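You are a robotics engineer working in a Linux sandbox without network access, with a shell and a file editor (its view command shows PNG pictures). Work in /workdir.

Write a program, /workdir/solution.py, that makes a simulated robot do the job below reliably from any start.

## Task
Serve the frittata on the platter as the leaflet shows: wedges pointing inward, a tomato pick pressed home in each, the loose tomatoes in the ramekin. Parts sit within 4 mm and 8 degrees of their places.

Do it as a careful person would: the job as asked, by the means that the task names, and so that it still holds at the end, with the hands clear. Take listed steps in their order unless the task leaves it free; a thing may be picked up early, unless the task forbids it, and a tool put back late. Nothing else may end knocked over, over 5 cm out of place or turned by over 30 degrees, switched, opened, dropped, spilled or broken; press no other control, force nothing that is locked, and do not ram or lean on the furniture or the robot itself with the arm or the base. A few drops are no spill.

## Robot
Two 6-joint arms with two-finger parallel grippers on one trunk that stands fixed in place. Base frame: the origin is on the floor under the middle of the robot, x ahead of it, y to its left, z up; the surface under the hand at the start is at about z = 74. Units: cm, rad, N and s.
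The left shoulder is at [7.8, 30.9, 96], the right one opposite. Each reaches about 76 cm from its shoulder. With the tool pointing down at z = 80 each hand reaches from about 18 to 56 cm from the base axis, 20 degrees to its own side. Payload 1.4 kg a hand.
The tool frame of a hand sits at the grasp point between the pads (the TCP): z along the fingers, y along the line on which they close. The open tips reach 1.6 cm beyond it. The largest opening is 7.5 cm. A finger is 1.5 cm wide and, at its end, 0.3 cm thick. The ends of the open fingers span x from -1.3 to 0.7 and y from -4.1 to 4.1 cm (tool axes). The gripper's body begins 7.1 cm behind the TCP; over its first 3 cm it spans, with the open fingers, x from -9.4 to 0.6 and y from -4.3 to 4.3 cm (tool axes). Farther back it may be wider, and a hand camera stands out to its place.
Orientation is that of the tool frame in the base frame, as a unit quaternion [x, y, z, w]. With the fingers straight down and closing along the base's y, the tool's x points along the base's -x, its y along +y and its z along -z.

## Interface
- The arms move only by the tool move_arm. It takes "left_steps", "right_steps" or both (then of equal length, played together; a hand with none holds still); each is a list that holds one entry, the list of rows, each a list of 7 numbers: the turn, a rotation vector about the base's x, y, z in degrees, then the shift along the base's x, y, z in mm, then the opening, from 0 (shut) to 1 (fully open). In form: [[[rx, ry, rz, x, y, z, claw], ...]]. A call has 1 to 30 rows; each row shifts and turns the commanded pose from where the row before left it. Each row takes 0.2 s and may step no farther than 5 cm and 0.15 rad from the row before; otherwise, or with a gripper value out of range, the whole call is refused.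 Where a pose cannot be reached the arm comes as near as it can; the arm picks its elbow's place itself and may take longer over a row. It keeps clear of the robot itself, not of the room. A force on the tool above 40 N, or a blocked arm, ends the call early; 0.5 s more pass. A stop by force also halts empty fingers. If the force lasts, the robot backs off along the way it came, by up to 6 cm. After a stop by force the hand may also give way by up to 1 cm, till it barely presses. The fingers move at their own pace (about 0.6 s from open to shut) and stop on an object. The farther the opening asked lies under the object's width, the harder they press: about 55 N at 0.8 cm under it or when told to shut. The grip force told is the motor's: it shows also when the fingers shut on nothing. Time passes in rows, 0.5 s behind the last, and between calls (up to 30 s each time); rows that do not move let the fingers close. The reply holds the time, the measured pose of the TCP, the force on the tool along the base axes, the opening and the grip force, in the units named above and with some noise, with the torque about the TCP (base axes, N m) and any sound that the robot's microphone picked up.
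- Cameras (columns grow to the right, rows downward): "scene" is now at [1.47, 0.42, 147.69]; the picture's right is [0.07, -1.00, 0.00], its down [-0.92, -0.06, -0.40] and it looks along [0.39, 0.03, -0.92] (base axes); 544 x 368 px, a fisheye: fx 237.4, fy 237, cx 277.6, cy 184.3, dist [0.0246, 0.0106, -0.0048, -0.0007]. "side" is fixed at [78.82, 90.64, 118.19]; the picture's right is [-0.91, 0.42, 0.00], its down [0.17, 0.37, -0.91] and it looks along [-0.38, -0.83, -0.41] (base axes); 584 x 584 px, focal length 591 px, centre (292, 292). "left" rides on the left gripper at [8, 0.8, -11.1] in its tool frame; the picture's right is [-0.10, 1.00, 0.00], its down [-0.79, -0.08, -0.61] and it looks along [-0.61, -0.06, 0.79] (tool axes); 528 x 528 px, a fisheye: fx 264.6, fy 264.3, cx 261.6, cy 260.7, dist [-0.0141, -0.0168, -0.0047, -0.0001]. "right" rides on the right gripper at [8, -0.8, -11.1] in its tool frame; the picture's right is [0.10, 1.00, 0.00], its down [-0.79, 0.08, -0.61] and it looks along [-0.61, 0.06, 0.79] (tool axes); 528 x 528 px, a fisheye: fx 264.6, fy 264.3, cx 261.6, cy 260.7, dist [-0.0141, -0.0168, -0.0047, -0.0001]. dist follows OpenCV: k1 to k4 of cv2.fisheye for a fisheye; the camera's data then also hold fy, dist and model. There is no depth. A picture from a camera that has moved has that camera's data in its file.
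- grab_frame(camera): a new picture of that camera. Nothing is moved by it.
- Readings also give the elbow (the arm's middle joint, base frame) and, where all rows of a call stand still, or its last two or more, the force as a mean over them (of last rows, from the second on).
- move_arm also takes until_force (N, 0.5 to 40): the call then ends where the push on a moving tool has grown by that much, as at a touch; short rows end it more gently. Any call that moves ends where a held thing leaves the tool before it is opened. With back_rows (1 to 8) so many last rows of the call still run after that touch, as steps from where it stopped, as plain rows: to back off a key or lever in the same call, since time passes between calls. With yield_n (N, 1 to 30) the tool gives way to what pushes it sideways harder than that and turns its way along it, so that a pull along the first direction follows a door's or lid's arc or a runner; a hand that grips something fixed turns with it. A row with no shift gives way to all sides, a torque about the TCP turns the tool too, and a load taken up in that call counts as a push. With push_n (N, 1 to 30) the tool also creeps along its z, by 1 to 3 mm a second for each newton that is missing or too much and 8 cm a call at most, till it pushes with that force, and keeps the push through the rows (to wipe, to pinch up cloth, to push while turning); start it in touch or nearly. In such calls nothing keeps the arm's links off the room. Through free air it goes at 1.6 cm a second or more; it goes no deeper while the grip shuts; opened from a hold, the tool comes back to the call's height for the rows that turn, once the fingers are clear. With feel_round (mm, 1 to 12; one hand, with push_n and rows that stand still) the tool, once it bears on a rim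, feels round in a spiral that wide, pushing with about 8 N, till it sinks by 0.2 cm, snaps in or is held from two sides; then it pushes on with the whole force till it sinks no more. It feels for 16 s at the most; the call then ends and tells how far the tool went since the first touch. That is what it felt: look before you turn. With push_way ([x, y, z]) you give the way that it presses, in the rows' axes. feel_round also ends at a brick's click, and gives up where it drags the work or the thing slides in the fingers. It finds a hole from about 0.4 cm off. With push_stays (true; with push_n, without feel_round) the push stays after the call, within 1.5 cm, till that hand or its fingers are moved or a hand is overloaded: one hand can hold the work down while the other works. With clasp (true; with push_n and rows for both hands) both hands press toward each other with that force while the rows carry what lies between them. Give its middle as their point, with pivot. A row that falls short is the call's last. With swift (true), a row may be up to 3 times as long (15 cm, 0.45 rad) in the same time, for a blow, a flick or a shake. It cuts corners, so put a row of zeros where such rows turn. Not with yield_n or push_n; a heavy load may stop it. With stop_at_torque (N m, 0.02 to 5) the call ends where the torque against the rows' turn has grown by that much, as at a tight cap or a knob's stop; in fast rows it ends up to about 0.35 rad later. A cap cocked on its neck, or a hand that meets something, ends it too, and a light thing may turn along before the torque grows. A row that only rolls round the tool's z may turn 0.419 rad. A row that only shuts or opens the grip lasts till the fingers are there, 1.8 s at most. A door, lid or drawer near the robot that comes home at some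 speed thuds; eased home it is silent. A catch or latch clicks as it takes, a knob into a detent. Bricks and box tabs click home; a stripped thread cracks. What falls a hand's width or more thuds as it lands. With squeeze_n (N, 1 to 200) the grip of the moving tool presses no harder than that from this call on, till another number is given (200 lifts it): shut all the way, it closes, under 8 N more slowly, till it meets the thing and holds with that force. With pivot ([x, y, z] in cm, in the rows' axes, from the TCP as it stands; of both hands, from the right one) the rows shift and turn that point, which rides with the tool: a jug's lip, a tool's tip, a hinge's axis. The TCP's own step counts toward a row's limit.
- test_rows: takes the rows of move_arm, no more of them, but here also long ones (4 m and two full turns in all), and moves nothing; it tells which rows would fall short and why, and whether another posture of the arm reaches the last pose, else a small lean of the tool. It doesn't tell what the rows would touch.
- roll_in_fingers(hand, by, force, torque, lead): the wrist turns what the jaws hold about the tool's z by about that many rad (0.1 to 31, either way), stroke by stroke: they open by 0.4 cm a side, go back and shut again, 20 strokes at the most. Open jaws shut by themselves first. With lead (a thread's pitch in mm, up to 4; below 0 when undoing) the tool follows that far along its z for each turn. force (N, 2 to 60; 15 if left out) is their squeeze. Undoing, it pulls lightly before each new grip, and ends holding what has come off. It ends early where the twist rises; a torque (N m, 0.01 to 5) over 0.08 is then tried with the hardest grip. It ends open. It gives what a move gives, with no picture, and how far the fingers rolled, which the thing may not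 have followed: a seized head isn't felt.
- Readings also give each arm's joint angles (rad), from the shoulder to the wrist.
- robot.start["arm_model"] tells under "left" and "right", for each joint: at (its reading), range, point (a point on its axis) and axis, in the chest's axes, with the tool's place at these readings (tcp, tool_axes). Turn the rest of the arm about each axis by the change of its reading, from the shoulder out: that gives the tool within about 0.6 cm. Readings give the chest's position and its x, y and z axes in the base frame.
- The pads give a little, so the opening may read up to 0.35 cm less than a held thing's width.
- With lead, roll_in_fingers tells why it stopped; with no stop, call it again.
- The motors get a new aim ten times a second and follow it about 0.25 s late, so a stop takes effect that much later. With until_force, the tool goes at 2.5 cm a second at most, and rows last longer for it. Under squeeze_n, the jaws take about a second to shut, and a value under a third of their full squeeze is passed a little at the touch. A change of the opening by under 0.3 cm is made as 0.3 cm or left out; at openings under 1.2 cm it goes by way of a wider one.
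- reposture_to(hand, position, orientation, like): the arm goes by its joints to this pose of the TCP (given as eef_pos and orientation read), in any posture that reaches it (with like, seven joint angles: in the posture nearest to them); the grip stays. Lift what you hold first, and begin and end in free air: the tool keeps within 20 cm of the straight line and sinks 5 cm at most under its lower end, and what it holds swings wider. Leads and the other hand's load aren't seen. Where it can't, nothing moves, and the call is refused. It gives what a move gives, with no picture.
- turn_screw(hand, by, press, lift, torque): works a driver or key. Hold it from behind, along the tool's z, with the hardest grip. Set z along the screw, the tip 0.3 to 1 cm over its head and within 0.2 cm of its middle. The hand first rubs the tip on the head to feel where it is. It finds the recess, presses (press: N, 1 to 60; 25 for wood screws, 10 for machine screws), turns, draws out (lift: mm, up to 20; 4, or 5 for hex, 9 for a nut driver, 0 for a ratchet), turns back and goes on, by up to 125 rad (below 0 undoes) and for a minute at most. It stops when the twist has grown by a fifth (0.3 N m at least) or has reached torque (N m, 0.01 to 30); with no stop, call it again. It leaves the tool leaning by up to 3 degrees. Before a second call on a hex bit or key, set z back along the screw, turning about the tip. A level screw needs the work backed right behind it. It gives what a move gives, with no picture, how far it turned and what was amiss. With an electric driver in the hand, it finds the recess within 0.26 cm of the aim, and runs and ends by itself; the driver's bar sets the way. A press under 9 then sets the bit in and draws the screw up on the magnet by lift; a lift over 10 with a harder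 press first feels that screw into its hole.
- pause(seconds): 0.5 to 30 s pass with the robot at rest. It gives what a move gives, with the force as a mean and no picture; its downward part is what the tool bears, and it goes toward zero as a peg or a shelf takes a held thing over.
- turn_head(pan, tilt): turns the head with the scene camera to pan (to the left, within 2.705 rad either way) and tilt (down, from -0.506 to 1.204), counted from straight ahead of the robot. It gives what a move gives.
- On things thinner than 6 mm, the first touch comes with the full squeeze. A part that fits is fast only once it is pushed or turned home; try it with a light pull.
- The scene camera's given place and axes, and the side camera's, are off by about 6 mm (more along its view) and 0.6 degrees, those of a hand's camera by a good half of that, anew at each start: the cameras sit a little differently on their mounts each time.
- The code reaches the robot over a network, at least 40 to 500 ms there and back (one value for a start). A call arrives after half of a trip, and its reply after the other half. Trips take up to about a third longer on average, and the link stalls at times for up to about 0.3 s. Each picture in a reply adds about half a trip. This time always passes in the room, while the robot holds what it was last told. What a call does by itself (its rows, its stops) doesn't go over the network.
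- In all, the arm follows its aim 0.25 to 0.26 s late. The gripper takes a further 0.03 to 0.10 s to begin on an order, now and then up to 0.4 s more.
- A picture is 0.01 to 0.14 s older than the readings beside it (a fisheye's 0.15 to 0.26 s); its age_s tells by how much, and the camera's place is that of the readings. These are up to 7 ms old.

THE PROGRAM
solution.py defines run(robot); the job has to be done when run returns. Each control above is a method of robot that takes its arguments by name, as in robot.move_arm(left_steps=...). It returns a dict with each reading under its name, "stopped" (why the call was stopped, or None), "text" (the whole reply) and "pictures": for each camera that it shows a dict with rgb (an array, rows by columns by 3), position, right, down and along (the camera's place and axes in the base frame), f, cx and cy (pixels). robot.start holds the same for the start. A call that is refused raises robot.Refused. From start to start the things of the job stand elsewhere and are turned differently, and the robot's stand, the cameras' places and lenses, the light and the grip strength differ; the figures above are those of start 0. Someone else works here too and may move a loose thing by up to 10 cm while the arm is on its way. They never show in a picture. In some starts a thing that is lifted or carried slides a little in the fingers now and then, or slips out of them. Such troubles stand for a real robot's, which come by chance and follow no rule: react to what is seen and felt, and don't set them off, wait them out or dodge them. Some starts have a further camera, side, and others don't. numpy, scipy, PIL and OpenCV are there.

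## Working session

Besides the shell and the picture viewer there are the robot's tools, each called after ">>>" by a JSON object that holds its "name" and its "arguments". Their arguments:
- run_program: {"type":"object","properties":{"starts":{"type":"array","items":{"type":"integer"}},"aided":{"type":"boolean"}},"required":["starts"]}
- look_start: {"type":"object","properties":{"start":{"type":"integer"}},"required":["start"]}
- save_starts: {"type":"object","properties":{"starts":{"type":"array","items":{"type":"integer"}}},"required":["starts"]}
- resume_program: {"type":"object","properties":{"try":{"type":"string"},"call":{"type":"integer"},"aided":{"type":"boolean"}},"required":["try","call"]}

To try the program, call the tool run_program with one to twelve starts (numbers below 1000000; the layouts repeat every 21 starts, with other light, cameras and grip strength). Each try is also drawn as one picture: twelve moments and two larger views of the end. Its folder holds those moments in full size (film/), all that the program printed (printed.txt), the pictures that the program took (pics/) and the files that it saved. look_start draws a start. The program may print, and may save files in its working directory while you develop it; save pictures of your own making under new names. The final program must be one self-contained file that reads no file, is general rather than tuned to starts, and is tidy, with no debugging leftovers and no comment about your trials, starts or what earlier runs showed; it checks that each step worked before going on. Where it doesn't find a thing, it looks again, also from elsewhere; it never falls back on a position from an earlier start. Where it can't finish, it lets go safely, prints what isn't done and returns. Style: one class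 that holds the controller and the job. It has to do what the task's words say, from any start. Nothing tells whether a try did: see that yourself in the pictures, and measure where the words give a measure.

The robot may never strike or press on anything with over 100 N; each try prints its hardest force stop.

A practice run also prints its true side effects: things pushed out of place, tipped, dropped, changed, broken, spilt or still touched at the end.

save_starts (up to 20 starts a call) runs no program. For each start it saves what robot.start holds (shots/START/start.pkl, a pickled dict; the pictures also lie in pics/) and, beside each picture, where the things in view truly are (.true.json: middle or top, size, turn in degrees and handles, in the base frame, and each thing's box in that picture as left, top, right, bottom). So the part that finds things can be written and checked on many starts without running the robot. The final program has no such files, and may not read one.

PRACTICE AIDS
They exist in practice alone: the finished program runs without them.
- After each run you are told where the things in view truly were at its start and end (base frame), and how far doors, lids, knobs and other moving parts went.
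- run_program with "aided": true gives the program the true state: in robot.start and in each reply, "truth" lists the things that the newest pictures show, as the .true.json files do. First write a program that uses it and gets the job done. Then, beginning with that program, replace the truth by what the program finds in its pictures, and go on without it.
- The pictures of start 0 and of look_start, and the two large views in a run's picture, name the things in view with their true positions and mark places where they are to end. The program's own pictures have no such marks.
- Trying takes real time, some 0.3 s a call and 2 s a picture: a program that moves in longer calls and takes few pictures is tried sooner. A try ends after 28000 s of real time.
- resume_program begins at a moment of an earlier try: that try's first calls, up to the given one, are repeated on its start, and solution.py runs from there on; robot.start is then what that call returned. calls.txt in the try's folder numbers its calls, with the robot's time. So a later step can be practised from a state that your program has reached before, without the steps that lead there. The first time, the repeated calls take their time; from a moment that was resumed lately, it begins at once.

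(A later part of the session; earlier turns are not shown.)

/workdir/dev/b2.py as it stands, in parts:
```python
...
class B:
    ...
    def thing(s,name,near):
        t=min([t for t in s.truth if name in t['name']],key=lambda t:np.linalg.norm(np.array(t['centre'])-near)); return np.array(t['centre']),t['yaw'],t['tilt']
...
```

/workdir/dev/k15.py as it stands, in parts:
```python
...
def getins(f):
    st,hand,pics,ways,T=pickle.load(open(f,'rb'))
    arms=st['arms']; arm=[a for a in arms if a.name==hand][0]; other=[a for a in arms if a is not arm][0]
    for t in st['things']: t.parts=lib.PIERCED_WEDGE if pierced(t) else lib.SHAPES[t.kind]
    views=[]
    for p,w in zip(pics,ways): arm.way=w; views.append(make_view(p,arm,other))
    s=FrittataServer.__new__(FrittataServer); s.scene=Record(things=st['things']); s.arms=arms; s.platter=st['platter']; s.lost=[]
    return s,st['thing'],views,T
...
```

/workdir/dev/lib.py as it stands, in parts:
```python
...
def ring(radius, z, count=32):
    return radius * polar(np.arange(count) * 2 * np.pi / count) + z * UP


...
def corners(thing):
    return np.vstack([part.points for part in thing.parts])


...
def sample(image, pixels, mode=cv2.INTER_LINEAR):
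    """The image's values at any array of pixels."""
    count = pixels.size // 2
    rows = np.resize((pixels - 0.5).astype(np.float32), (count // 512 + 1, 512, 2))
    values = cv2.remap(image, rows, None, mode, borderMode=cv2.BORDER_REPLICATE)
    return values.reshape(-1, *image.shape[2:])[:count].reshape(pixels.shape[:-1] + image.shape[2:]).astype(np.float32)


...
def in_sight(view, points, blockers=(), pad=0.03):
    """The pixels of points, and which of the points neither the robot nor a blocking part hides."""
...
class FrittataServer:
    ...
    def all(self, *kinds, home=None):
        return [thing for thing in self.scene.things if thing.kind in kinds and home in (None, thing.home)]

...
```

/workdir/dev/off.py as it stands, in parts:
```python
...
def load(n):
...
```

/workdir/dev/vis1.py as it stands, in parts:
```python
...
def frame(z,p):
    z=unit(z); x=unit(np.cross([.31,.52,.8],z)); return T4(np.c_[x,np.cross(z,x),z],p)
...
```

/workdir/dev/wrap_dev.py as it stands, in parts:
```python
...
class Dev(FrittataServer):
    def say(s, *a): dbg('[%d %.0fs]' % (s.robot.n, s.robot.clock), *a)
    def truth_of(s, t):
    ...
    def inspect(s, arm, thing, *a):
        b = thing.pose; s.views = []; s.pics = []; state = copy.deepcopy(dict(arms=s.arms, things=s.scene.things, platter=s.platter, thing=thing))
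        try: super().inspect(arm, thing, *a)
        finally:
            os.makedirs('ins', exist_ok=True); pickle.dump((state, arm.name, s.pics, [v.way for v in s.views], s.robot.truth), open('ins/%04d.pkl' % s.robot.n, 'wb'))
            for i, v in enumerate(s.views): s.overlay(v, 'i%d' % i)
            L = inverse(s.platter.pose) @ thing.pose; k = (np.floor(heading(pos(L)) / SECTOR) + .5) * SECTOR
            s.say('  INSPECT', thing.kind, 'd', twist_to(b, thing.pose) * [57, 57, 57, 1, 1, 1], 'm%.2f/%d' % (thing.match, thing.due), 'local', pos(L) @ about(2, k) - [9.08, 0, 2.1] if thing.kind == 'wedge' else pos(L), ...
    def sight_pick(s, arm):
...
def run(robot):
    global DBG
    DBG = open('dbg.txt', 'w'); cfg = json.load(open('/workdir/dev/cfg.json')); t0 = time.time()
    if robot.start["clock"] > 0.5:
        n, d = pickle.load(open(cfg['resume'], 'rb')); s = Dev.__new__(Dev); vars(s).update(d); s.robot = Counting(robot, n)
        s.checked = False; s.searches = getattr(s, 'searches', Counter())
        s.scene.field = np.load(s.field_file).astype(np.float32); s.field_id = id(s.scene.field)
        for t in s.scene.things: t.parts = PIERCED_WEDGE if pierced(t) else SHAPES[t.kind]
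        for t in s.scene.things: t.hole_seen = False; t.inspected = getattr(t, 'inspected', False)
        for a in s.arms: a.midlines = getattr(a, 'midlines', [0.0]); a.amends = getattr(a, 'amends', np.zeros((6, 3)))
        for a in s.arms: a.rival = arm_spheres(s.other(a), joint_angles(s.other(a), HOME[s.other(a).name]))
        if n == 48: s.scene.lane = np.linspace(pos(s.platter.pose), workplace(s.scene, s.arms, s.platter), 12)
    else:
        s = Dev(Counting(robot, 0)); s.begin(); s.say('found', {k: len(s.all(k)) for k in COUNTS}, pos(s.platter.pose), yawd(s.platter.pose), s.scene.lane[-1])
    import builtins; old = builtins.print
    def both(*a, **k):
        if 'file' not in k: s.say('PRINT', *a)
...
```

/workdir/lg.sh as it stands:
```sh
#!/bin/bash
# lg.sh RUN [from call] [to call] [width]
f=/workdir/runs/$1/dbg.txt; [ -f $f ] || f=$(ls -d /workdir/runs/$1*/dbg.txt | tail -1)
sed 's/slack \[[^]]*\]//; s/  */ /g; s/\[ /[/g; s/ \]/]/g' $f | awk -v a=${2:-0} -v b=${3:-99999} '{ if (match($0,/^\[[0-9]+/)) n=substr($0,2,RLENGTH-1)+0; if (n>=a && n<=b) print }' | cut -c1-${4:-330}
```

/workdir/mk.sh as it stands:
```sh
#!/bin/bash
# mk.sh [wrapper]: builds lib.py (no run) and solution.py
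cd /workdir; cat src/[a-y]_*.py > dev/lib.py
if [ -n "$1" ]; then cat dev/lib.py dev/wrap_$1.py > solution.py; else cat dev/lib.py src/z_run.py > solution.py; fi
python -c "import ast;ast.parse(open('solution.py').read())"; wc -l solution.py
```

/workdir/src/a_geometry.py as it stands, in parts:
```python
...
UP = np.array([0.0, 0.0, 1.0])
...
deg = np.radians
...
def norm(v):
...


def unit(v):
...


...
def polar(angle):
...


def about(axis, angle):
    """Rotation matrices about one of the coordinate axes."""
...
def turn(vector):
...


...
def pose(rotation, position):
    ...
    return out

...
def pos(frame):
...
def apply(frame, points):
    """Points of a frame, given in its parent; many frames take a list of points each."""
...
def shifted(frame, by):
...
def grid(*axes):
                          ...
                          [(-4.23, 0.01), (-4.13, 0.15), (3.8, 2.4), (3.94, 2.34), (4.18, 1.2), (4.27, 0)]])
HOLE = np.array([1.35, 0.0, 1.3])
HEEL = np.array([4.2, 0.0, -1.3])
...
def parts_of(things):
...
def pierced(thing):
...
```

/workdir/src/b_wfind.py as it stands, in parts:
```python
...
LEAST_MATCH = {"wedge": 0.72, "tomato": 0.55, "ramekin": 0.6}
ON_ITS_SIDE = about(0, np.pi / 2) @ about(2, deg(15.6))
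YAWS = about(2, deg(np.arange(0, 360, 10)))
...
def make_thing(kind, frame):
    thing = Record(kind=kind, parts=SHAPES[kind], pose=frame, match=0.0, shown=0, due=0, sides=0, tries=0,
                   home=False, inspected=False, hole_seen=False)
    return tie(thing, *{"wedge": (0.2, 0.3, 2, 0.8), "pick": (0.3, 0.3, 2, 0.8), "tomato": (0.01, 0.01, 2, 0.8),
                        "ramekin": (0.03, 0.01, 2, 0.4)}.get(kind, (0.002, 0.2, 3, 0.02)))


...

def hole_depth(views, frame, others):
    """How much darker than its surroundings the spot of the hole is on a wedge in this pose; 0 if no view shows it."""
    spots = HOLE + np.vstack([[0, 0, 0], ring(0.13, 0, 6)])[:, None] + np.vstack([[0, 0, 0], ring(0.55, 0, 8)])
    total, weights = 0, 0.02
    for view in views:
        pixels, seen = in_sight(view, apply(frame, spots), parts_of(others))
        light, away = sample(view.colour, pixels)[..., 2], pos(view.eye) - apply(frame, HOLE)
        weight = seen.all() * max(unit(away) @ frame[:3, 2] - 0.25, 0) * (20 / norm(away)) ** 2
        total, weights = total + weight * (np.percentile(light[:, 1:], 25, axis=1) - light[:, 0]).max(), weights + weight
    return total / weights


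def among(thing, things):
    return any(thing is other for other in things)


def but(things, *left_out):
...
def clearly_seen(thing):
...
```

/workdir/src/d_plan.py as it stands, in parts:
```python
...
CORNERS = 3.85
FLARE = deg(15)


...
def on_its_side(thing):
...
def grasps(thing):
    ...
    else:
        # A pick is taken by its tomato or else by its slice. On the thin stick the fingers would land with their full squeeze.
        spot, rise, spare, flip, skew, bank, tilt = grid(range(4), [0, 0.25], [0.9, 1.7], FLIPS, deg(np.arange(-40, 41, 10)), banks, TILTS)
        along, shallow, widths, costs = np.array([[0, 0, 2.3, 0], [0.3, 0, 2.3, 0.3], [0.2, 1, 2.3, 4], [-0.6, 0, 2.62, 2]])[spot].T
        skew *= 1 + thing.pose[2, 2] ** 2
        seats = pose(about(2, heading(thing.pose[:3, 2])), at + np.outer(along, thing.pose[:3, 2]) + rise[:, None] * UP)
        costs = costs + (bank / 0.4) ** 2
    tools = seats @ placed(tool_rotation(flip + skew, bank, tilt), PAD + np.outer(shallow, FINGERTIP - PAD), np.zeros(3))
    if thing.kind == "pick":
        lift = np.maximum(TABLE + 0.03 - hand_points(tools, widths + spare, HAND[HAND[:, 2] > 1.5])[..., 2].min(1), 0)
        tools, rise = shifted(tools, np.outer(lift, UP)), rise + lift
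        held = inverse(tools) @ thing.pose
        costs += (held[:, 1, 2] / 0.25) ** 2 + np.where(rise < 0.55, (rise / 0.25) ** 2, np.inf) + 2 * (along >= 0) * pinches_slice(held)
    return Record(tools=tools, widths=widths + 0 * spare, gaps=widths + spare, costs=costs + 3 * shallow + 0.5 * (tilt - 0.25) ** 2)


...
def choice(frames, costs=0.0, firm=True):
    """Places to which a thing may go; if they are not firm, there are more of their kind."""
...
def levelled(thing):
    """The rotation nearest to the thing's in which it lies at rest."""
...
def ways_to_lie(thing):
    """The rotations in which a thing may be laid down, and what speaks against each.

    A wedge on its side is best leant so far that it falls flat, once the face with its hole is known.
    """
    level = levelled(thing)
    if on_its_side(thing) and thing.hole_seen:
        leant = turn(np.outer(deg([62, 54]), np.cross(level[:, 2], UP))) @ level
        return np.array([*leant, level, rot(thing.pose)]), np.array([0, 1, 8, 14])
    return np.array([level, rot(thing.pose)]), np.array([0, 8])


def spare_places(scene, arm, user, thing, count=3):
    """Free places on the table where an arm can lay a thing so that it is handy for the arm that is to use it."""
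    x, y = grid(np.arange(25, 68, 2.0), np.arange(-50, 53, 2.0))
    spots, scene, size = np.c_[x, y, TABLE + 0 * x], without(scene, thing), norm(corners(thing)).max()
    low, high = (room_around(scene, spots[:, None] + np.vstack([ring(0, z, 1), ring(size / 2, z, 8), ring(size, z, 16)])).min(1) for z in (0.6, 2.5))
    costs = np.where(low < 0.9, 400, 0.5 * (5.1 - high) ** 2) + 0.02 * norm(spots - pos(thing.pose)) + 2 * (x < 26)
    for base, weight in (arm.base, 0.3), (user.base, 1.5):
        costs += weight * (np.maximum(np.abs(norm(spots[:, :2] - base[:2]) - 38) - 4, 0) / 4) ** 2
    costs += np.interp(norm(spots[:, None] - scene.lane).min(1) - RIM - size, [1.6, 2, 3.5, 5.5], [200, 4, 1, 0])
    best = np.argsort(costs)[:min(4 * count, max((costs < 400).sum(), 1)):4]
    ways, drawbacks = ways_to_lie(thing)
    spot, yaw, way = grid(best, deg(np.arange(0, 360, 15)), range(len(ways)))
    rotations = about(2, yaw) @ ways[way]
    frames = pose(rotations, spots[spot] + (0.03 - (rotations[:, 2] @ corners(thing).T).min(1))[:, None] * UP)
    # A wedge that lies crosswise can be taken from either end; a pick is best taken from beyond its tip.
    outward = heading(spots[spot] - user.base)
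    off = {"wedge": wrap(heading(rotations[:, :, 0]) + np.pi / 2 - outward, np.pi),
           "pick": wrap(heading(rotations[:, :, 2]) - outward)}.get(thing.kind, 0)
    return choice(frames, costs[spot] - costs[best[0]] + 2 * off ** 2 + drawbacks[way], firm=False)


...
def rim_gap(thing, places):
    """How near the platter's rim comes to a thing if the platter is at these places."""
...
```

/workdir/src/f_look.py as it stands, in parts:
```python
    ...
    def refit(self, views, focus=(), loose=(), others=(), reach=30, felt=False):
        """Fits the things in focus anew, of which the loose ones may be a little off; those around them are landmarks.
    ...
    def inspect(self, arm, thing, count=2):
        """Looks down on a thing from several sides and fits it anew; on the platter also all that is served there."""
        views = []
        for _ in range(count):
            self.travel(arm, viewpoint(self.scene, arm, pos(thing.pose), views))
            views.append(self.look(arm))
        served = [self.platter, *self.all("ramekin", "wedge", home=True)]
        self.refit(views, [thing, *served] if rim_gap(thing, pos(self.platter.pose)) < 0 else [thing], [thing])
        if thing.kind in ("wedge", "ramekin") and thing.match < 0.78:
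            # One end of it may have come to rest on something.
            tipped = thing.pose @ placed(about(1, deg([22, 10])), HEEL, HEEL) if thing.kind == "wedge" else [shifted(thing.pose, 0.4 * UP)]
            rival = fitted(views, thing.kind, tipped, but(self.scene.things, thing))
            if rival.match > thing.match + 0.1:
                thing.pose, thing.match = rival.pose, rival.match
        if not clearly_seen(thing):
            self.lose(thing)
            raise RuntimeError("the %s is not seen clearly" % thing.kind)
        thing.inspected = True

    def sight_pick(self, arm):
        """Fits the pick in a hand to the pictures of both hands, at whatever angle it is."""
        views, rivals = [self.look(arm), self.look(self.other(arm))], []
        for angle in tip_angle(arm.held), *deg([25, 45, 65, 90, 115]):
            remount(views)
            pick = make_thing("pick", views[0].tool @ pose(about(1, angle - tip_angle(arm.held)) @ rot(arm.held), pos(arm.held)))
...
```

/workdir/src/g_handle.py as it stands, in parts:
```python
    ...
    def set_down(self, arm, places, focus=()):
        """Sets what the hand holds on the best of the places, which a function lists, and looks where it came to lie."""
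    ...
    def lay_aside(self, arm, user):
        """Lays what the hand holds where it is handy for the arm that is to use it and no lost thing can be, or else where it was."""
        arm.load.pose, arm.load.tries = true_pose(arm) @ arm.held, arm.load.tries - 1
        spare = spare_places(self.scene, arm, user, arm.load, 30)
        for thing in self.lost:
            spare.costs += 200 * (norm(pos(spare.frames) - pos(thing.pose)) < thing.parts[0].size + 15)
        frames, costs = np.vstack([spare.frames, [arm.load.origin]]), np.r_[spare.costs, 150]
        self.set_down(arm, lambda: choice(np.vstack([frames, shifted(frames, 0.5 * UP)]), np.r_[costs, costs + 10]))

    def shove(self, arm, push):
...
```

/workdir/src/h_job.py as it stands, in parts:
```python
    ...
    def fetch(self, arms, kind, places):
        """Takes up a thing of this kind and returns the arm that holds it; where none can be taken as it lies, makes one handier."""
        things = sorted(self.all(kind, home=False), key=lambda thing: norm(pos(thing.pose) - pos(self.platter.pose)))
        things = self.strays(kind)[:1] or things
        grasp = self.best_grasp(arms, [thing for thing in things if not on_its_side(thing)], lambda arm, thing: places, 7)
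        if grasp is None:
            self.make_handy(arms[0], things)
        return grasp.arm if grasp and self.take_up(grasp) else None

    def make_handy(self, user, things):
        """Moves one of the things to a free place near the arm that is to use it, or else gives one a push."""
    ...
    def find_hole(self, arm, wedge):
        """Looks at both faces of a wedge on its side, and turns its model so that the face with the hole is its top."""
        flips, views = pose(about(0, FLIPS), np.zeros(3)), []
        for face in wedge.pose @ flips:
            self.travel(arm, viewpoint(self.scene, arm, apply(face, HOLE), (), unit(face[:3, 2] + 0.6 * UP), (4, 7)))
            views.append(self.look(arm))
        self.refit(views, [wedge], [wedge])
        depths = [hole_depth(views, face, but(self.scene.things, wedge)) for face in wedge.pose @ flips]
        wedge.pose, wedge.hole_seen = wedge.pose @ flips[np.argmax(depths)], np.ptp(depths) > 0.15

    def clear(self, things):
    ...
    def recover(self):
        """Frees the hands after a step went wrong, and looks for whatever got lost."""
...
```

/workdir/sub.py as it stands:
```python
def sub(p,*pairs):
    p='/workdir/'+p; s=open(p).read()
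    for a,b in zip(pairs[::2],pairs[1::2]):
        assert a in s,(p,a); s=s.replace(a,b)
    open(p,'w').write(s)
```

View /workdir/v/a.png

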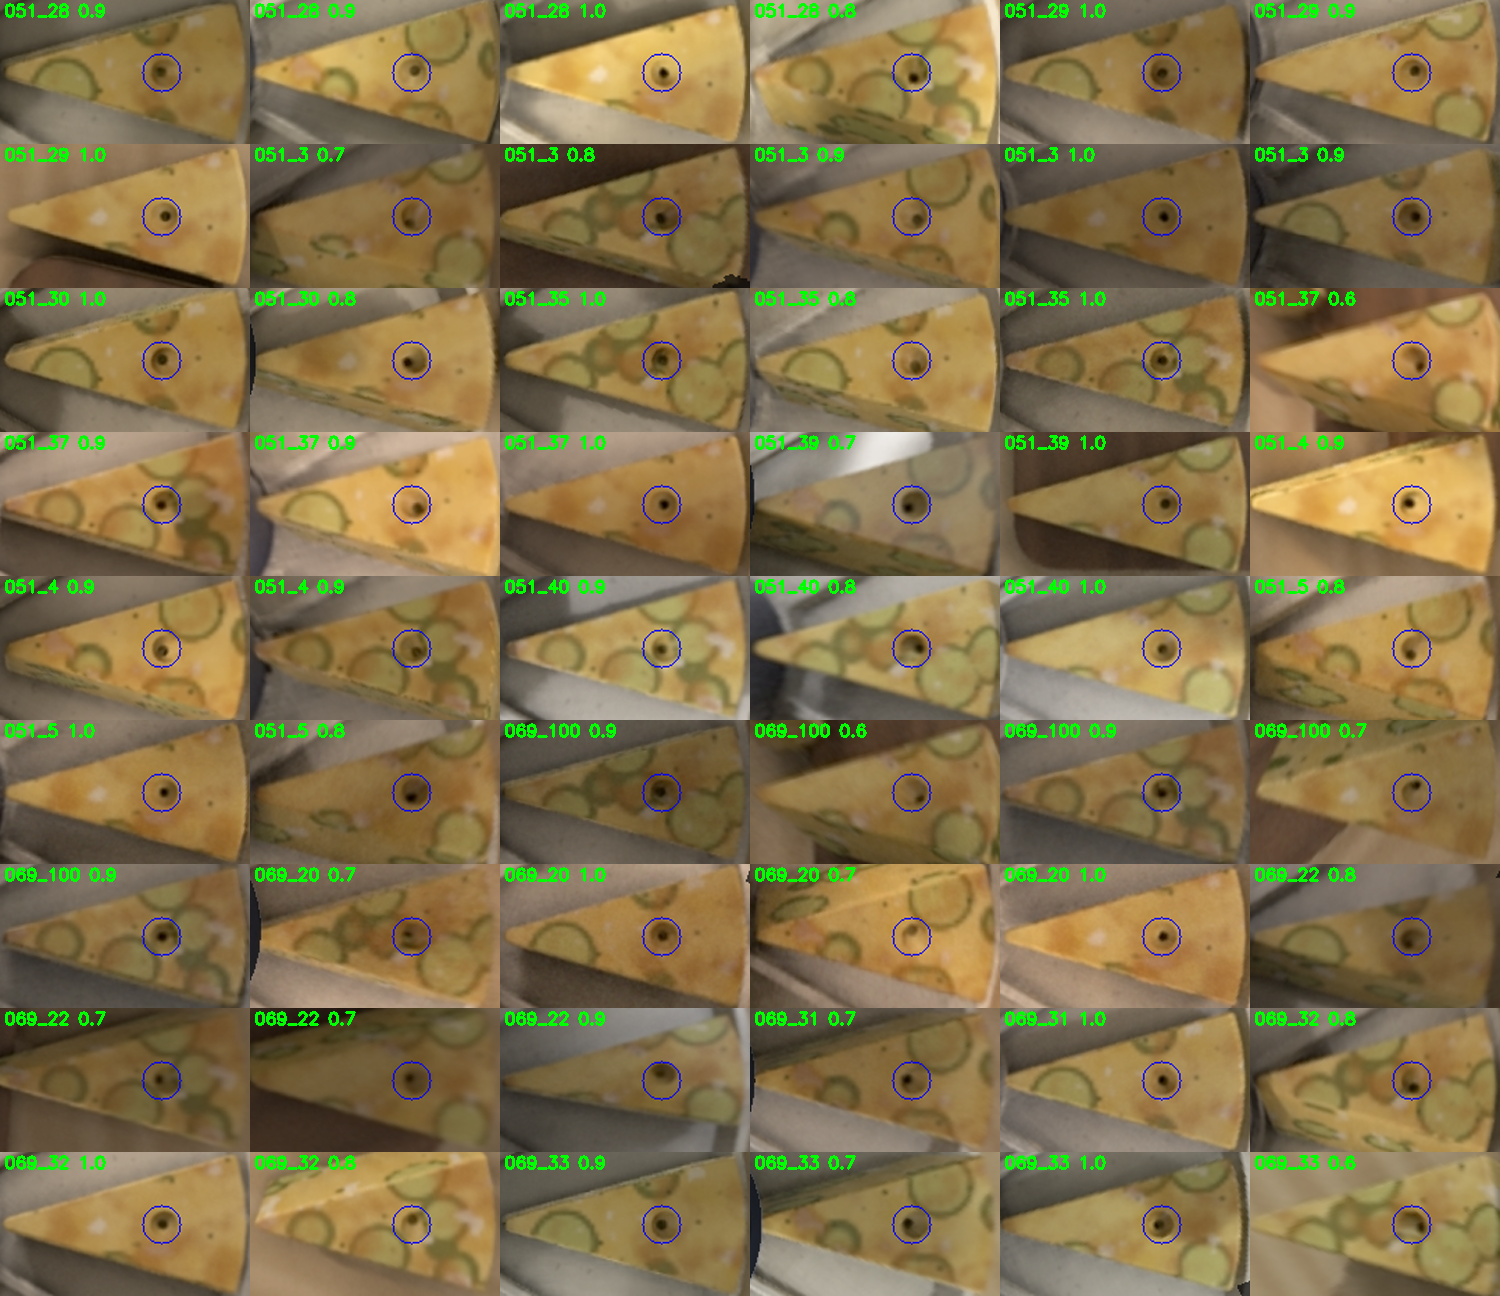

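```bash
cd /workdir/dev; cat > k22.py <<'EOF'
from off import *
R=pickle.load(open('/tmp/holes.pkl','rb'))
def resp(o,c,rad,reach,pc,ch):
    L=o['col']@ch
    gx,gy=np.meshgrid(*[np.arange(-reach,reach+.01,.08)]*2); k=np.hypot(gx,gy)<=reach
    S=np.c_[gx[k]+c[0],gy[k]+c[1]][:,None]+np.vstack([[0,0,0],ring(rad,0,8)])[:,:2]
    px=(S-[-4.5,-2.6])/.05+.5; v=sample(L.astype(np.float32),px)
    if not sample(o['seen'].astype(np.uint8),px,cv2.INTER_NEAREST).all(): return np.nan
    return (np.percentile(v[:,1:],pc,axis=1)-v[:,0]).max()
for ch in ([0,0,1],[0,.7,1],[0,1.5,1],[-.3,1,1]):
  for rad in (.3,.42,.55):
    for pc in (0,25):
        P=np.array([[resp(o,(1.35,0),rad,.45,pc,np.array(ch)) for o in r['out'][:2]] for r in R]); N=np.array([[resp(o,c,rad,.45,pc,np.array(ch)) for o in r['out'][:2]] for r in R for c in ((-.4,0),(3,0),(2.9,.8),(2.9,-.8))])
        print(ch,rad,pc,'P1',np.nanpercentile(P,[0,1,3,10,50]),'N1',np.nanpercentile(N,[50,90,97,99,100]),'Pm',np.nanpercentile(np.nanmean(P,1),[0,1,3,10]),'Nm',np.nanpercentile(np.nanmean(N,1),[90,97,99,100]))
EOF
python k22.py 2>/dev/null
```

```text
[0, 0, 1] 0.3 0 P1 [0.09 0.19 0.4  0.59 1.04] N1 [0.04 0.15 0.21 0.25 0.32] Pm [0.42 0.49 0.6  0.75] Nm [0.14 0.21 0.23 0.3 ]
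[0, 0, 1] 0.3 25 P1 [0.18 0.35 0.57 0.77 1.22] N1 [0.09 0.24 0.27 0.3  0.35] Pm [0.61 0.62 0.79 0.9 ] Nm [0.23 0.27 0.28 0.32]
[0, 0, 1] 0.42 0 P1 [0.1  0.28 0.49 0.75 1.17] N1 [0.04 0.16 0.2  0.24 0.31] Pm [0.49 0.54 0.67 0.86] Nm [0.15 0.19 0.22 0.26]
[0, 0, 1] 0.42 25 P1 [0.24 0.41 0.67 0.95 1.4 ] N1 [0.12 0.27 0.32 0.36 0.39] Pm [0.7  0.72 0.87 1.06] Nm [0.27 0.31 0.34 0.38]
[0, 0, 1] 0.55 0 P1 [0.12 0.37 0.55 0.84 1.37] N1 [0.04 0.17 0.22 0.26 0.31] Pm [0.55 0.64 0.72 1.02] Nm [0.17 0.22 0.25 0.29]
[0, 0, 1] 0.55 25 P1 [0.22 0.45 0.71 1.03 1.57] N1 [0.14 0.28 0.33 0.36 0.41] Pm [0.72 0.74 0.89 1.16] Nm [0.27 0.33 0.35 0.39]
[0, 0.7, 1] 0.3 0 P1 [0.08 0.19 0.39 0.57 0.95] N1 [0.02 0.14 0.23 0.26 0.33] Pm [0.37 0.47 0.53 0.68] Nm [0.14 0.22 0.24 0.31]
[0, 0.7, 1] 0.3 25 P1 [0.15 0.32 0.52 0.73 1.12] N1 [0.08 0.22 0.26 0.29 0.36] Pm [0.56 0.57 0.7  0.82] Nm [0.22 0.25 0.27 0.33]
[0, 0.7, 1] 0.42 0 P1 [0.13 0.25 0.46 0.69 1.11] N1 [0.03 0.15 0.22 0.24 0.29] Pm [0.49 0.51 0.6  0.82] Nm [0.15 0.2  0.23 0.28]
[0, 0.7, 1] 0.42 25 P1 [0.2  0.38 0.62 0.9  1.3 ] N1 [0.11 0.25 0.29 0.33 0.39] Pm [0.64 0.67 0.76 1.01] Nm [0.24 0.29 0.3  0.35]
[0, 0.7, 1] 0.55 0 P1 [0.12 0.35 0.5  0.79 1.27] N1 [0.04 0.19 0.24 0.28 0.32] Pm [0.49 0.58 0.63 0.95] Nm [0.18 0.23 0.26 0.31]
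[0, 0.7, 1] 0.55 25 P1 [0.22 0.44 0.65 0.96 1.45] N1 [0.13 0.26 0.31 0.35 0.44] Pm [0.68 0.69 0.79 1.13] Nm [0.26 0.3  0.33 0.39]
[0, 1.5, 1] 0.3 0 P1 [0.07 0.14 0.35 0.51 0.86] N1 [0.01 0.14 0.23 0.27 0.34] Pm [0.32 0.44 0.46 0.59] Nm [0.13 0.23 0.25 0.32]
[0, 1.5, 1] 0.3 25 P1 [0.12 0.28 0.47 0.69 1.  ] N1 [0.07 0.22 0.27 0.31 0.36] Pm [0.47 0.54 0.61 0.74] Nm [0.22 0.26 0.28 0.34]
[0, 1.5, 1] 0.42 0 P1 [0.08 0.22 0.41 0.6  0.99] N1 [0.01 0.16 0.23 0.26 0.32] Pm [0.42 0.47 0.51 0.71] Nm [0.16 0.22 0.24 0.31]
[0, 1.5, 1] 0.42 25 P1 [0.14 0.34 0.55 0.82 1.17] N1 [0.1  0.25 0.3  0.35 0.4 ] Pm [0.56 0.61 0.67 0.93] Nm [0.24 0.3  0.34 0.38]
[0, 1.5, 1] 0.55 0 P1 [0.07 0.29 0.42 0.68 1.12] N1 [0.02 0.2  0.25 0.28 0.34] Pm [0.42 0.49 0.52 0.76] Nm [0.2  0.23 0.26 0.31]
[0, 1.5, 1] 0.55 25 P1 [0.19 0.36 0.59 0.86 1.31] N1 [0.11 0.29 0.33 0.37 0.48] Pm [0.6  0.67 0.68 0.98] Nm [0.29 0.33 0.35 0.43]
[-0.3, 1, 1] 0.3 0 P1 [0.09 0.21 0.43 0.61 1.02] N1 [0.03 0.16 0.25 0.29 0.37] Pm [0.44 0.5  0.59 0.73] Nm [0.15 0.24 0.27 0.35]
[-0.3, 1, 1] 0.3 25 P1 [0.19 0.39 0.6  0.85 1.21] N1 [0.09 0.25 0.3  0.32 0.4 ] Pm [0.6  0.65 0.82 0.92] Nm [0.25 0.28 0.31 0.37]
[-0.3, 1, 1] 0.42 0 P1 [0.15 0.3  0.52 0.76 1.18] N1 [0.04 0.18 0.24 0.27 0.35] Pm [0.49 0.57 0.69 0.84] Nm [0.17 0.23 0.25 0.31]
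[-0.3, 1, 1] 0.42 25 P1 [0.25 0.45 0.7  1.   1.41] N1 [0.12 0.28 0.33 0.37 0.46] Pm [0.68 0.75 0.87 1.12] Nm [0.27 0.32 0.35 0.41]
[-0.3, 1, 1] 0.55 0 P1 [0.13 0.39 0.58 0.89 1.34] N1 [0.04 0.2  0.27 0.32 0.37] Pm [0.5  0.64 0.75 1.04] Nm [0.19 0.26 0.3  0.35]
[-0.3, 1, 1] 0.55 25 P1 [0.26 0.49 0.74 1.09 1.56] N1 [0.14 0.29 0.35 0.39 0.5 ] Pm [0.7  0.78 0.91 1.21] Nm [0.29 0.34 0.37 0.45]
```

```bash
cd /workdir; cat > /tmp/e3.py <<'EOF'
from sub import sub
s=open('src/b_wfind.py').read()
a=s.index('def hole_depth'); b=s.index('def among')
s=s[:a]+'''def hole_evidence(views, frame, others):
    """Above 0 if the views show the hole, a dark dot, on a wedge in this pose; below 0 if they show none; 0 if they cannot tell."""
    offsets = np.stack(grid(*[np.arange(-0.56, 0.57, 0.08)] * 2, [-0.2]), -1)
    spots = HOLE + offsets[norm(offsets) < 0.6, None] + np.vstack([[0, 0, 0], ring(0.55, 0, 8)])
    total, weights = 0, 0.1
    for view in views:
        pixels, seen = in_sight(view, apply(frame, spots), parts_of(others))
        light, away = sample(view.colour, pixels)[..., 2], pos(view.eye) - apply(frame, HOLE)
        darkness = (np.percentile(light[:, 1:], 25, axis=1) - light[:, 0]).max()
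        weight = seen.all() * max(unit(away) @ frame[:3, 2] - 0.35, 0) * (20 / norm(away)) ** 2
        total, weights = total + weight * (darkness - 0.5), weights + weight
    return total / weights


'''+s[b:]
open('src/b_wfind.py','w').write(s)
sub('src/b_wfind.py','home=False, inspected=False, hole_seen=False)','home=False, inspected=False, hole_seen=False, overturned=False)')
sub('src/h_job.py','''        depths = [hole_depth(views, face, but(self.scene.things, wedge)) for face in wedge.pose @ flips]
        wedge.pose, wedge.hole_seen = wedge.pose @ flips[np.argmax(depths)], np.ptp(depths) > 0.15
''','''        evidence = [hole_evidence(views, face, but(self.scene.things, wedge)) for face in wedge.pose @ flips]
        wedge.pose, wedge.hole_seen = wedge.pose @ flips[np.argmax(evidence)], np.ptp(evidence) > 0.2 and max(evidence) >= 0
''',
'''[thing for thing in things if not on_its_side(thing)], lambda''','''[thing for thing in things if not (on_its_side(thing) or thing.overturned)], lambda''')
sub('src/f_look.py','''        thing.inspected = True

''','''        thing.inspected = True
        if thing.kind == "wedge" and not pierced(thing) and not on_its_side(thing):
            thing.overturned = hole_evidence(views, thing.pose, but(self.scene.things, thing)) < -0.03
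            if thing.overturned and count < 4:
                self.inspect(arm, thing, 4)

''')
sub('src/d_plan.py','''    if thing.kind == "pick":
        return False
''','''    if thing.kind == "pick" or thing.overturned:
        return False
''',
'''    A wedge on its side is best leant so far that it falls flat, once the face with its hole is known.
    """
    level = levelled(thing)
''','''    A wedge on its side is best leant so far that it falls flat, once the face with its hole is known;
    one with its hole underneath is leant so far that it falls on its side.
    """
    level = levelled(thing)
    if thing.overturned:
        edges, leans = grid([-1, 1], deg([72, 64]))
        leant = level @ turn((edges * leans)[:, None] * polar(-edges * TAPER))
        return np.array([*leant, level]), np.r_[(leans - deg(72)) ** 2 * 50, 14]
''',
'''FLARE = deg(15)
''','''FLARE = deg(15)
''')
sub('src/b_wfind.py','about(2, deg(15.6))','about(2, TAPER)')
sub('src/a_geometry.py','''HOLE = np.array(''','''TAPER = deg(15.6)
HOLE = np.array(''')
sub('src/g_handle.py','''        self.set_down(arm, lambda: choice(np.vstack([frames, shifted(frames, 0.5 * UP)]), np.r_[costs, costs + 10]))
''','''        drops = np.array([0, 0.5, 1.2] if arm.load.overturned else [0, 0.5])
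        places = choice(np.vstack([shifted(frames, drop * UP) for drop in drops]), np.add.outer(np.minimum(20 * drops, 10 + drops), costs).ravel())
        self.set_down(arm, lambda: places)
''')
sub('dev/wrap_dev.py','hole_depth','hole_evidence',"t.hole_seen = False;","t.hole_seen = False; t.overturned = getattr(t, 'overturned', False);",
"for v in s.views]); s.views = []","for v in s.views], 'OVERTURNED' * bool(thing.overturned), *(['hole %.2f' % hole_evidence(s.views, thing.pose, but(s.scene.things, thing))] if thing.kind == 'wedge' and not pierced(thing) else [])); s.views = []")
EOF
PYTHONPATH=. python /tmp/e3.py; ./mk.sh dev; cd dev; cat > k23.py <<'EOF'
from k15 import *
def one(f):
    try: s,thing,views,T=getins(f)
    except Exception as e: return
    if thing.kind!='wedge' or pierced(thing) or len(views)<2: return
    served=[s.platter,*s.all('ramekin','wedge',home=True)]
    try: s.refit(views,[thing,*served] if rim_gap(thing,pos(s.platter.pose))<0 else [thing],[thing])
    except RuntimeError: return
    if on_its_side(thing) or not clearly_seen(thing): return
    o=but(s.scene.things,thing)
    return (f,hole_evidence(views,thing.pose,o),[hole_evidence(views,thing.pose@pose(np.eye(3),[d,0,0]),o) for d in (-1.7,1.6)])
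if __name__=='__main__':
    from multiprocessing import Pool
    F=sorted(f for r in sys.argv[1:] for f in glob.glob('../runs/%s*/ins/*.pkl'%r))
    with Pool(2) as p: R=[r for r in p.map(one,F,4) if r]
    R.sort(key=lambda r:r[1]); print(len(R),[(r[0][8:],round(r[1],2)) for r in R[:6]]); print(np.percentile([r[2] for r in R],[50,90,97,99,100]))
EOF
python k23.py 069 051; cat ../rs.sh; ../lg.sh 069_start100 300 360 200
```

```text
2518 solution.py
161 [('051_start37/ins/0501.pkl', np.float64(0.28)), ('069_start22/ins/0323.pkl', np.float64(0.34)), ('069_start33/ins/0439.pkl', np.float64(0.36)), ('069_start31/ins/0416.pkl', np.float64(0.37)), ('069_start100/ins/0550.pkl', np.float64(0.37)), ('069_start33/ins/0378.pkl', np.float64(0.39))]
[-0.3  -0.17 -0.13 -0.12 -0.1 ]
#!/bin/bash
# rs.sh RUN CALL [steps] [fails] [script]
cd /workdir; f=$(ls -d runs/$1*/ck/$(printf %04d $2).pkl); echo "{\"resume\":\"/workdir/$f\",\"steps\":${3:-200},\"fails\":${4:-2},\"script\":\"$5\"}" > dev/cfg.json; cat dev/cfg.json; ./mk.sh dev
[300 716s] PARK
[305 729s] INSPECT wedge d [0. 0. -0.5 -0.02 0.3 -0.01] m0.90/192 local [-0.32 0.02 -0.01] -1 platter [42.28 -3.59 74.] 1.1 elev [78, 56]
[305 729s] STEP 14 {'ramekin': 1, 'tomato': 4, 'wedge': 1, 'pick': 0} 0 real 870
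[305 729s] TAKE right wedge [42.47 -12.34 76.09] gap 6.4 cost 3.3 ybt [-90. -0. -8.] at [3.44 0. -0.1] I
[305 729s] PARK
[309 746s] fingers 6.41 (6.39, 0.0)
[310 746s] obs r | wedge [42.47 -12.34 76.09] -89.7 d[0. 0. 0. 0. 0. 0.] m0.88/100 true [42.6, -12.6, 76.1] -90.0/0
[311 749s] settle r 1 [0.11 0.05 0.06]
[312 752s] settle r 1 [0.11 -0.01 -0.04]
[313 753s] fingers 5.04 (4.93, 7.1)
[315 755s] fingers 0.00 14 (4.84, 11.6)
[316 755s] obs r | wedge [42.35 -12.43 76.11] -90.3 d[-0.01 0. -0.58 -0.12 -0.09 0.01] m0.95/88 true [42.5, -12.5, 76.1] -90.0/0
[317 758s] SET_DOWN
[317 758s] release [42.45 -12.67 76.1] -88.9 gap 6.6 cost 0.1
[319 760s] obs r | platter [42.28 -3.59 74.] 1.1 d[0. 0. 0. 0. 0. 0.] m0.85/55 true [42.5, -3.9, 74.8] -89.0/0 | HELD [3.62 0.13 1.41] at [42.07 -13.11 77.26] d[-0.22 0.37 0.02 0.16 -0. 0.07] m0.95/87
[320 763s] settle r 1 [-0.03 0.03 0.12]
[322 768s] settle r 1 [-0.07 0.06 -0.08]
[323 769s] fingers 6.64 (6.63, 0.0)
[328 778s] INSPECT wedge d [0.03 0.01 -0.02 -0.05 -0.12 -0.01] m0.91/193 local [0.1 -0.06 -0.01] 0 platter [42.3 -3.6 74.] 1.0 elev [86, 57]
[328 778s] STEP 15 {'ramekin': 1, 'tomato': 4, 'wedge': 1, 'pick': 0} 0 real 923
[333 793s] HOLE [np.float64(-0.12149299253823227), np.float64(-0.16274321098395156)] False [-0.48 0.88 -0.01] m0.95
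[333 793s] TAKE left wedge [62.93 16.77 76.47] gap 7.3 cost 0.5 ybt [3. 0. 30.] at [3.56 0. 0.3] 
[337 803s] INSPECT wedge d [-0.03 -0.07 -0.11 -0.11 -0.02 0.02] m0.97/200 local [18.99 6.88 0.39] 152 platter [42.3 -3.6 74.] 1.0 elev [72, 40]
[337 803s] STEP 16 {'ramekin': 1, 'tomato': 4, 'wedge': 2, 'pick': 0} 0 real 950
[343 821s] HOLE [np.float64(-0.1471933850849272), np.float64(-0.16869462837697655)] False [-0.48 0.87 -0.02] m0.96
[343 821s] TAKE left wedge [62.82 16.74 76.49] gap 7.3 cost 0.5 ybt [3. -0. 30.] at [3.56 0. 0.3] I
[345 829s] fingers 7.31 (7.32, 0.1)
[346 829s] obs l | wedge [62.82 16.74 76.49] -176.7 d[0. 0. 0. 0. 0. 0.] m0.92/100 true [63.0, 16.5, 76.5] -177.0/0
[348 835s] settle l 2 [0.13 -0.05 -0.15]
[352 845s] settle l 4 [0.07 0.05 -0.19]
[353 846s] fingers 5.04 (5.05, 2.2)
[355 848s] fingers 0.00 14 (4.8, 11.9)
[356 848s] obs l | wedge [62.83 16.68 76.49] -177.9 d[0.03 -0.07 -1.21 0.01 -0.06 -0.] m0.96/76 true [63.1, 16.5, 76.5] -178.0/0
[357 851s] LAY_ASIDE
[357 851s] SET_DOWN
[357 851s] release [31. 52. 75.27] -58.1 gap 6.6 cost 1.0
[360 862s] obs l | HELD [-2.88 -0.04 3.24] at [31.74 50.89 79.8] d[0.09 -0.52 -0.2 0.01 0. -0.01] m0.91/76 b29 true [32.0, 50.6, 79.6] -58.0/1
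[360 862s] release [31. 52. 75.27] -58.1 gap 6.6 cost 0.1
```

```bash
cd /workdir; cat > dev/s60.py <<'EOF'
w = [t for t in s.all('wedge') if on_its_side(t)][0]
others = but(s.all('wedge'), w)
orig = Dev.find_hole; state = dict(wrong=True)
def fh(self, arm, wedge):
    orig(self, arm, wedge)
    if state['wrong']: wedge.pose = wedge.pose @ pose(about(0, np.pi), np.zeros(3))
Dev.find_hole = fh
flips = 0
for i in range(16):
    try:
        if s.troubled or s.lost: s.recover()
        s.troubled = False
        w = but(s.all('wedge'), *others)[0]
        s.say('LOOP', i, pos(w.pose), 'side' * bool(on_its_side(w)), s.truth_of(w))
        if not on_its_side(w):
            s.inspect(s.left if w.pose[1, 3] > 0 else s.right, w)
            if w.overturned: state['wrong'] = False
            elif flips < 1: flips += 1; w.overturned = True; state['wrong'] = True
            else: break
        s.make_handy(s.left, [w])
    except RuntimeError as e:
        s.say('ERR', e); s.troubled = True
EOF
./rs.sh 069_start100 328 1 1 /workdir/dev/s60.py; grep -n "^328\|^ *328" runs/069_start100/calls.txt | head -3; head -3 runs/069_start100/calls.txt
```

```text
{"resume":"/workdir/runs/069_start100/ck/0328.pkl","steps":1,"fails":1,"script":"/workdir/dev/s60.py"}
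2518 solution.py
328:328 777.8 s grab_frame
1 5.0 s move_arm
2 7.4 s move_arm
3 10.2 s move_arm
```

>>> {"name": "resume_program", "arguments": {"try": "069_start100", "call": 328, "aided": true}}

```text
start 100: the program ran to its end; ended at 1146 s after 149 calls; force stops 0; side effects: none; picture: runs/071_start100/film.png
truly, at the start (base frame, cm): serving platter middle [56.5, -4.0, 74.8], turned -90.0 degrees; salad ramekin middle [67.7, -25.4, 75.7], turned -174.0 degrees; salad tomato middle [65.4, -33.3, 75.2], turned -99.0 degrees; salad tomato middle [73.8, -33.8, 75.2], turned 43.0 degrees; salad tomato middle [46.8, -28.2, 75.8], turned 82.0 degrees; salad tomato middle [33.9, -33.6, 75.2], turned 12.0 degrees; frittata wedge middle [54.3, 39.8, 75.4], turned -151.0 degrees; frittata wedge middle [38.3, 25.4, 75.3], turned 95.0 degrees; frittata wedge middle [33.8, 9.2, 75.3], turned -1.0 degrees; frittata wedge middle [68.2, 25.8, 76.5], turned -73.0 degrees; frittata wedge middle [62.1, 42.5, 75.3], turned -88.0 degrees; frittata wedge middle [63.0, 16.5, 76.5], turned -177.0 degrees; tomato pick middle [43.2, -46.2, 75.2], turned 79.0 degrees; tomato pick middle [25.7, -41.4, 75.2], turned 36.0 degrees; tomato pick middle [28.5, -12.2, 75.2], turned -48.0 degrees; tomato pick middle [53.5, -43.1, 75.2], turned 59.0 degrees
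truly, at the end (base frame, cm): serving platter middle [42.5, -3.9, 74.8], turned -89.0 degrees; salad ramekin middle [42.4, -3.9, 76.5], turned -159.0 degrees; salad tomato middle [42.5, -1.7, 76.4], turned -5.0 degrees; salad tomato middle [42.7, -5.7, 76.4], turned 111.0 degrees; salad tomato middle [44.4, -3.9, 76.4], turned 96.0 degrees; salad tomato middle [40.7, -3.8, 76.4], turned 99.0 degrees; frittata wedge middle [31.0, 51.7, 75.3], turned -38.0 degrees; frittata wedge middle [50.2, -8.3, 76.1], turned -30.0 degrees; frittata wedge middle [42.5, -13.0, 76.1], turned -89.0 degrees; frittata wedge middle [68.2, 25.8, 76.5], turned -73.0 degrees; frittata wedge middle [62.1, 42.5, 75.3], turned -88.0 degrees; frittata wedge middle [63.0, 16.5, 76.5], turned -177.0 degrees; tomato pick middle [43.2, -46.2, 75.2], turned 79.0 degrees; tomato pick middle [25.7, -41.4, 75.2], turned 36.0 degrees; tomato pick middle [34.9, -44.1, 75.2], turned -42.0 degrees; tomato pick middle [53.5, -43.1, 75.2], turned 59.0 degrees
calls 477 [1, 4, 1] 0 real 371
```

```bash
cd /workdir; ./lg.sh 071_start100 0 9999 230 | grep -v "settle\|fingers"
```

```text
[328 0s] LOOP 0 [54.1 40.11 75.44] side 
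[333 792s] HOLE [np.float64(0.7233034898437155), np.float64(-0.4715079558544246)] True [0.48 -0.88 0.] m0.96
[333 792s] TAKE left wedge [54.04 40.11 75.43] gap 4.4 cost 1.1 ybt [29. 0. 38.] at [2.1 0.7 0.] 
[339 814s] INSPECT wedge d [1.04 0.37 -0.09 0. 0.05 -0.06] m0.94/200 local [34.47 -12.5 -0.73] 118 platter [42.3 -3.6 74.] 1.0 elev [64, 71] hole 0.00
[339 814s] LOOP 1 [54.04 40.16 75.37] side true [54.3, 39.8, 75.4] -151.0/90
[344 828s] HOLE [np.float64(0.8419513115888427), np.float64(-0.34409035823480405)] True [0.48 -0.87 0.] m0.95
[344 828s] TAKE left wedge [54.04 40.12 75.44] gap 4.4 cost 1.0 ybt [29. 0. 38.] at [2.1 0.7 -0.] I
[346 834s] obs l | wedge [54.04 40.12 75.44] -151.0 d[0. 0. 0. 0. 0. 0.] m0.84/98 true [54.3, 39.8, 75.4] -151.0/90
[353 844s] obs l | wedge [54.02 40.15 75.4] -151.0 d[0.02 -0.47 0.09 -0.02 0.03 -0.04] m0.88/64 true [54.3, 39.9, 75.4] -151.0/90
[354 847s] LAY_ASIDE
[354 847s] SET_DOWN
[354 847s] release [33. 44. 75.73] -107.1 gap 3.2 cost 4.1
[357 858s] obs l | HELD [-0.39 0.06 3.19] at [32.7 42.54 80.32] d[-0.16 0.18 0.09 -0.07 -0.01 -0.05] m0.83/83 b-62 true [32.9, 42.4, 80.2] -107.0/151
[357 858s] release [33. 44. 75.73] -107.1 gap 3.2 cost 3.4
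[365 878s] RECOVER
[365 878s] SEEK
[372 894s] LOOP 2 [34.08 43.8 75.3] true [34.5, 43.4, 75.3] -104.0/180
[384 919s] INSPECT wedge d [-0.01 -0.01 -0.36 0.02 -0. 0.01] m0.96/400 local [38.46 7.38 -0.78] 165 platter [42.3 -3.6 74.] 1.0 elev [85, 60, 56, 52] OVERTURNED hole -0.40
[384 919s] INSPECT wedge d [0.02 -0.01 -0.38 0.01 0. 0.02] m0.96/400 local [38.46 7.38 -0.78] 165 platter [42.3 -3.6 74.] 1.0 elev [] OVERTURNED hole 0.00
[384 919s] TAKE left wedge [34.09 43.8 75.32] gap 7.3 cost 0.5 ybt [-104. 0. -38.] at [2.12 -0. -0.1] I
[388 939s] obs l | wedge [34.09 43.8 75.32] -104.0 d[0. 0. 0. 0. 0. 0.] m0.98/100 true [34.5, 43.4, 75.3] -104.0/180
[397 955s] obs l | wedge [34.22 43.64 75.3] -104.7 d[-0.01 0. -0.64 0.13 -0.15 -0.02] m0.95/86 true [34.4, 43.5, 75.3] -105.0/179
[398 958s] LAY_ASIDE
[398 958s] SET_DOWN
[398 958s] release [31. 52. 76.88] -40.1 gap 5.5 cost 12.7
[400 964s] obs l | HELD [1.79 0.12 2.17] at [31.94 51.23 81.54] d[0.11 0.32 -0.19 0.05 0.02 0.02] m0.76/86 b-37 true [32.1, 51.1, 81.4] -40.0/108
[400 964s] release [31. 52. 76.88] -40.1 gap 5.5 cost 12.0
[408 984s] RECOVER
[410 988s] SEEK
[417 1003s] LOOP 3 [32.48 45.45 75.85] side true [32.9, 45.0, 75.4] -56.0/90
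[422 1018s] HOLE [np.float64(0.0), np.float64(-0.46191923369513016)] True [0.82 0.57 0.] m0.89
[422 1018s] TAKE left wedge [32.52 45.34 75.69] gap 4.4 cost 0.1 ybt [-55. 0. 0.] at [2.1 -0.7 -0.] 
[425 1030s] obs l | wedge [32.63 45.36 75.66] -55.5 d[-1.26 -1.02 -0.31 0.11 0.02 -0.03] m0.93/100 true [32.9, 45.0, 75.4] -56.0/90
[433 1044s] obs l | wedge [32.55 45.4 75.66] -54.9 d[0.49 0.64 0.59 -0.07 0.04 -0.] m0.96/77 true [32.8, 45.0, 75.4] -55.0/90
[434 1046s] LAY_ASIDE
[434 1046s] SET_DOWN
[434 1046s] release [31. 52. 75.73] -23.6 gap 3.2 cost 1.8
[436 1053s] obs l | HELD [1.97 0.06 2.1] at [32.23 51.5 80.35] d[0.03 0.31 -0.13 0.03 0.02 -0.] m0.77/77 b-37 true [32.5, 51.5, 80.2] -24.0/29
[436 1053s] release [31. 52. 75.73] -23.6 gap 3.2 cost 1.1
[444 1073s] RECOVER
[445 1075s] SEEK
[451 1089s] LOOP 4 [31.22 50.95 75.3] true [31.5, 50.7, 75.3] -23.0/0
[455 1100s] INSPECT wedge d [0.02 0.01 0.08 0.14 0.04 0.01] m0.96/200 local [45.7 9.99 -0.79] -114 platter [42.3 -3.6 74.] 1.0 elev [85, 58] hole 1.17
[455 1100s] TAKE left wedge [31.36 50.99 75.31] gap 7.3 cost 1.0 ybt [-23. 0. 34.] at [4.28 -0. -0.1] I
[458 1110s] obs l | wedge [31.36 50.99 75.31] -22.6 d[0. 0. 0. 0. 0. 0.] m0.90/100 true [31.5, 50.7, 75.3] -23.0/0
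[465 1120s] obs l | wedge [31.38 51.02 75.3] -22.2 d[-0.01 -0.07 0.45 0.02 0.03 -0.] m0.85/84 true [31.5, 50.7, 75.3] -22.0/0
[466 1124s] LAY_ASIDE
[466 1124s] SET_DOWN
[466 1124s] release [31. 52. 75.27] -37.0 gap 6.6 cost 14.4
[473 1138s] obs l | wedge [30.93 52.06 75.3] -37.5 d[-0.01 -0.02 -0.46 -0.07 0.06 0.] m0.91/100 true [31.0, 51.7, 75.3] -38.0/0
[473 1138s] LOOP 5 [30.93 52.06 75.3] true [31.0, 51.7, 75.3] -38.0/0
[477 1146s] INSPECT wedge d [0.03 0.04 0. -0.07 -0.09 0.] m0.95/200 local [46.69 10.47 -0.79] -129 platter [42.3 -3.6 74.] 1.0 elev [85, 59] hole 1.32
```

```bash
cd /workdir; cat > /tmp/e4.py <<'EOF'
from sub import sub
sub('src/d_plan.py','''        edges, leans = grid([-1, 1], deg([72, 64]))
        leant = level @ turn((edges * leans)[:, None] * polar(-edges * TAPER))
        return np.array([*leant, level]), np.r_[(leans - deg(72)) ** 2 * 50, 14]
''','''        edges = np.array([-1, 1])
        return level @ turn(deg(68) * edges[:, None] * polar(-edges * TAPER)), np.zeros(2)
''',
'''    frames = pose(rotations, spots[spot] + (0.03 - (rotations[:, 2] @ corners(thing).T).min(1))[:, None] * UP)
''','''    # A wedge that is tipped over leaves room for the finger under it.
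    heights = 0.03 + 1.2 * thing.overturned - (rotations[:, 2] @ corners(thing).T).min(1)
    frames = pose(rotations, spots[spot] + heights[:, None] * UP)
''',
'''drawbacks[way], firm=False)''','''drawbacks[way], firm=thing.overturned)''')
sub('src/g_handle.py','''        drops = np.array([0, 0.5, 1.2] if arm.load.overturned else [0, 0.5])
        places = choice(np.vstack([shifted(frames, drop * UP) for drop in drops]), np.add.outer(np.minimum(20 * drops, 10 + drops), costs).ravel())
        self.set_down(arm, lambda: places)
''','''        self.set_down(arm, lambda: choice(np.vstack([frames, shifted(frames, 0.5 * UP)]), np.r_[costs, costs + 10]))
''')
EOF
PYTHONPATH=. python /tmp/e4.py; sed -i 's/elif flips < 1:/elif flips < 3:/; s/range(16)/range(22)/; s/w.overturned = True; state\[.wrong.\] = True/w.overturned = True/' dev/s60.py; ./rs.sh 069_start100 328 1 1 /workdir/dev/s60.py
```

```text
{"resume":"/workdir/runs/069_start100/ck/0328.pkl","steps":1,"fails":1,"script":"/workdir/dev/s60.py"}
2517 solution.py
```

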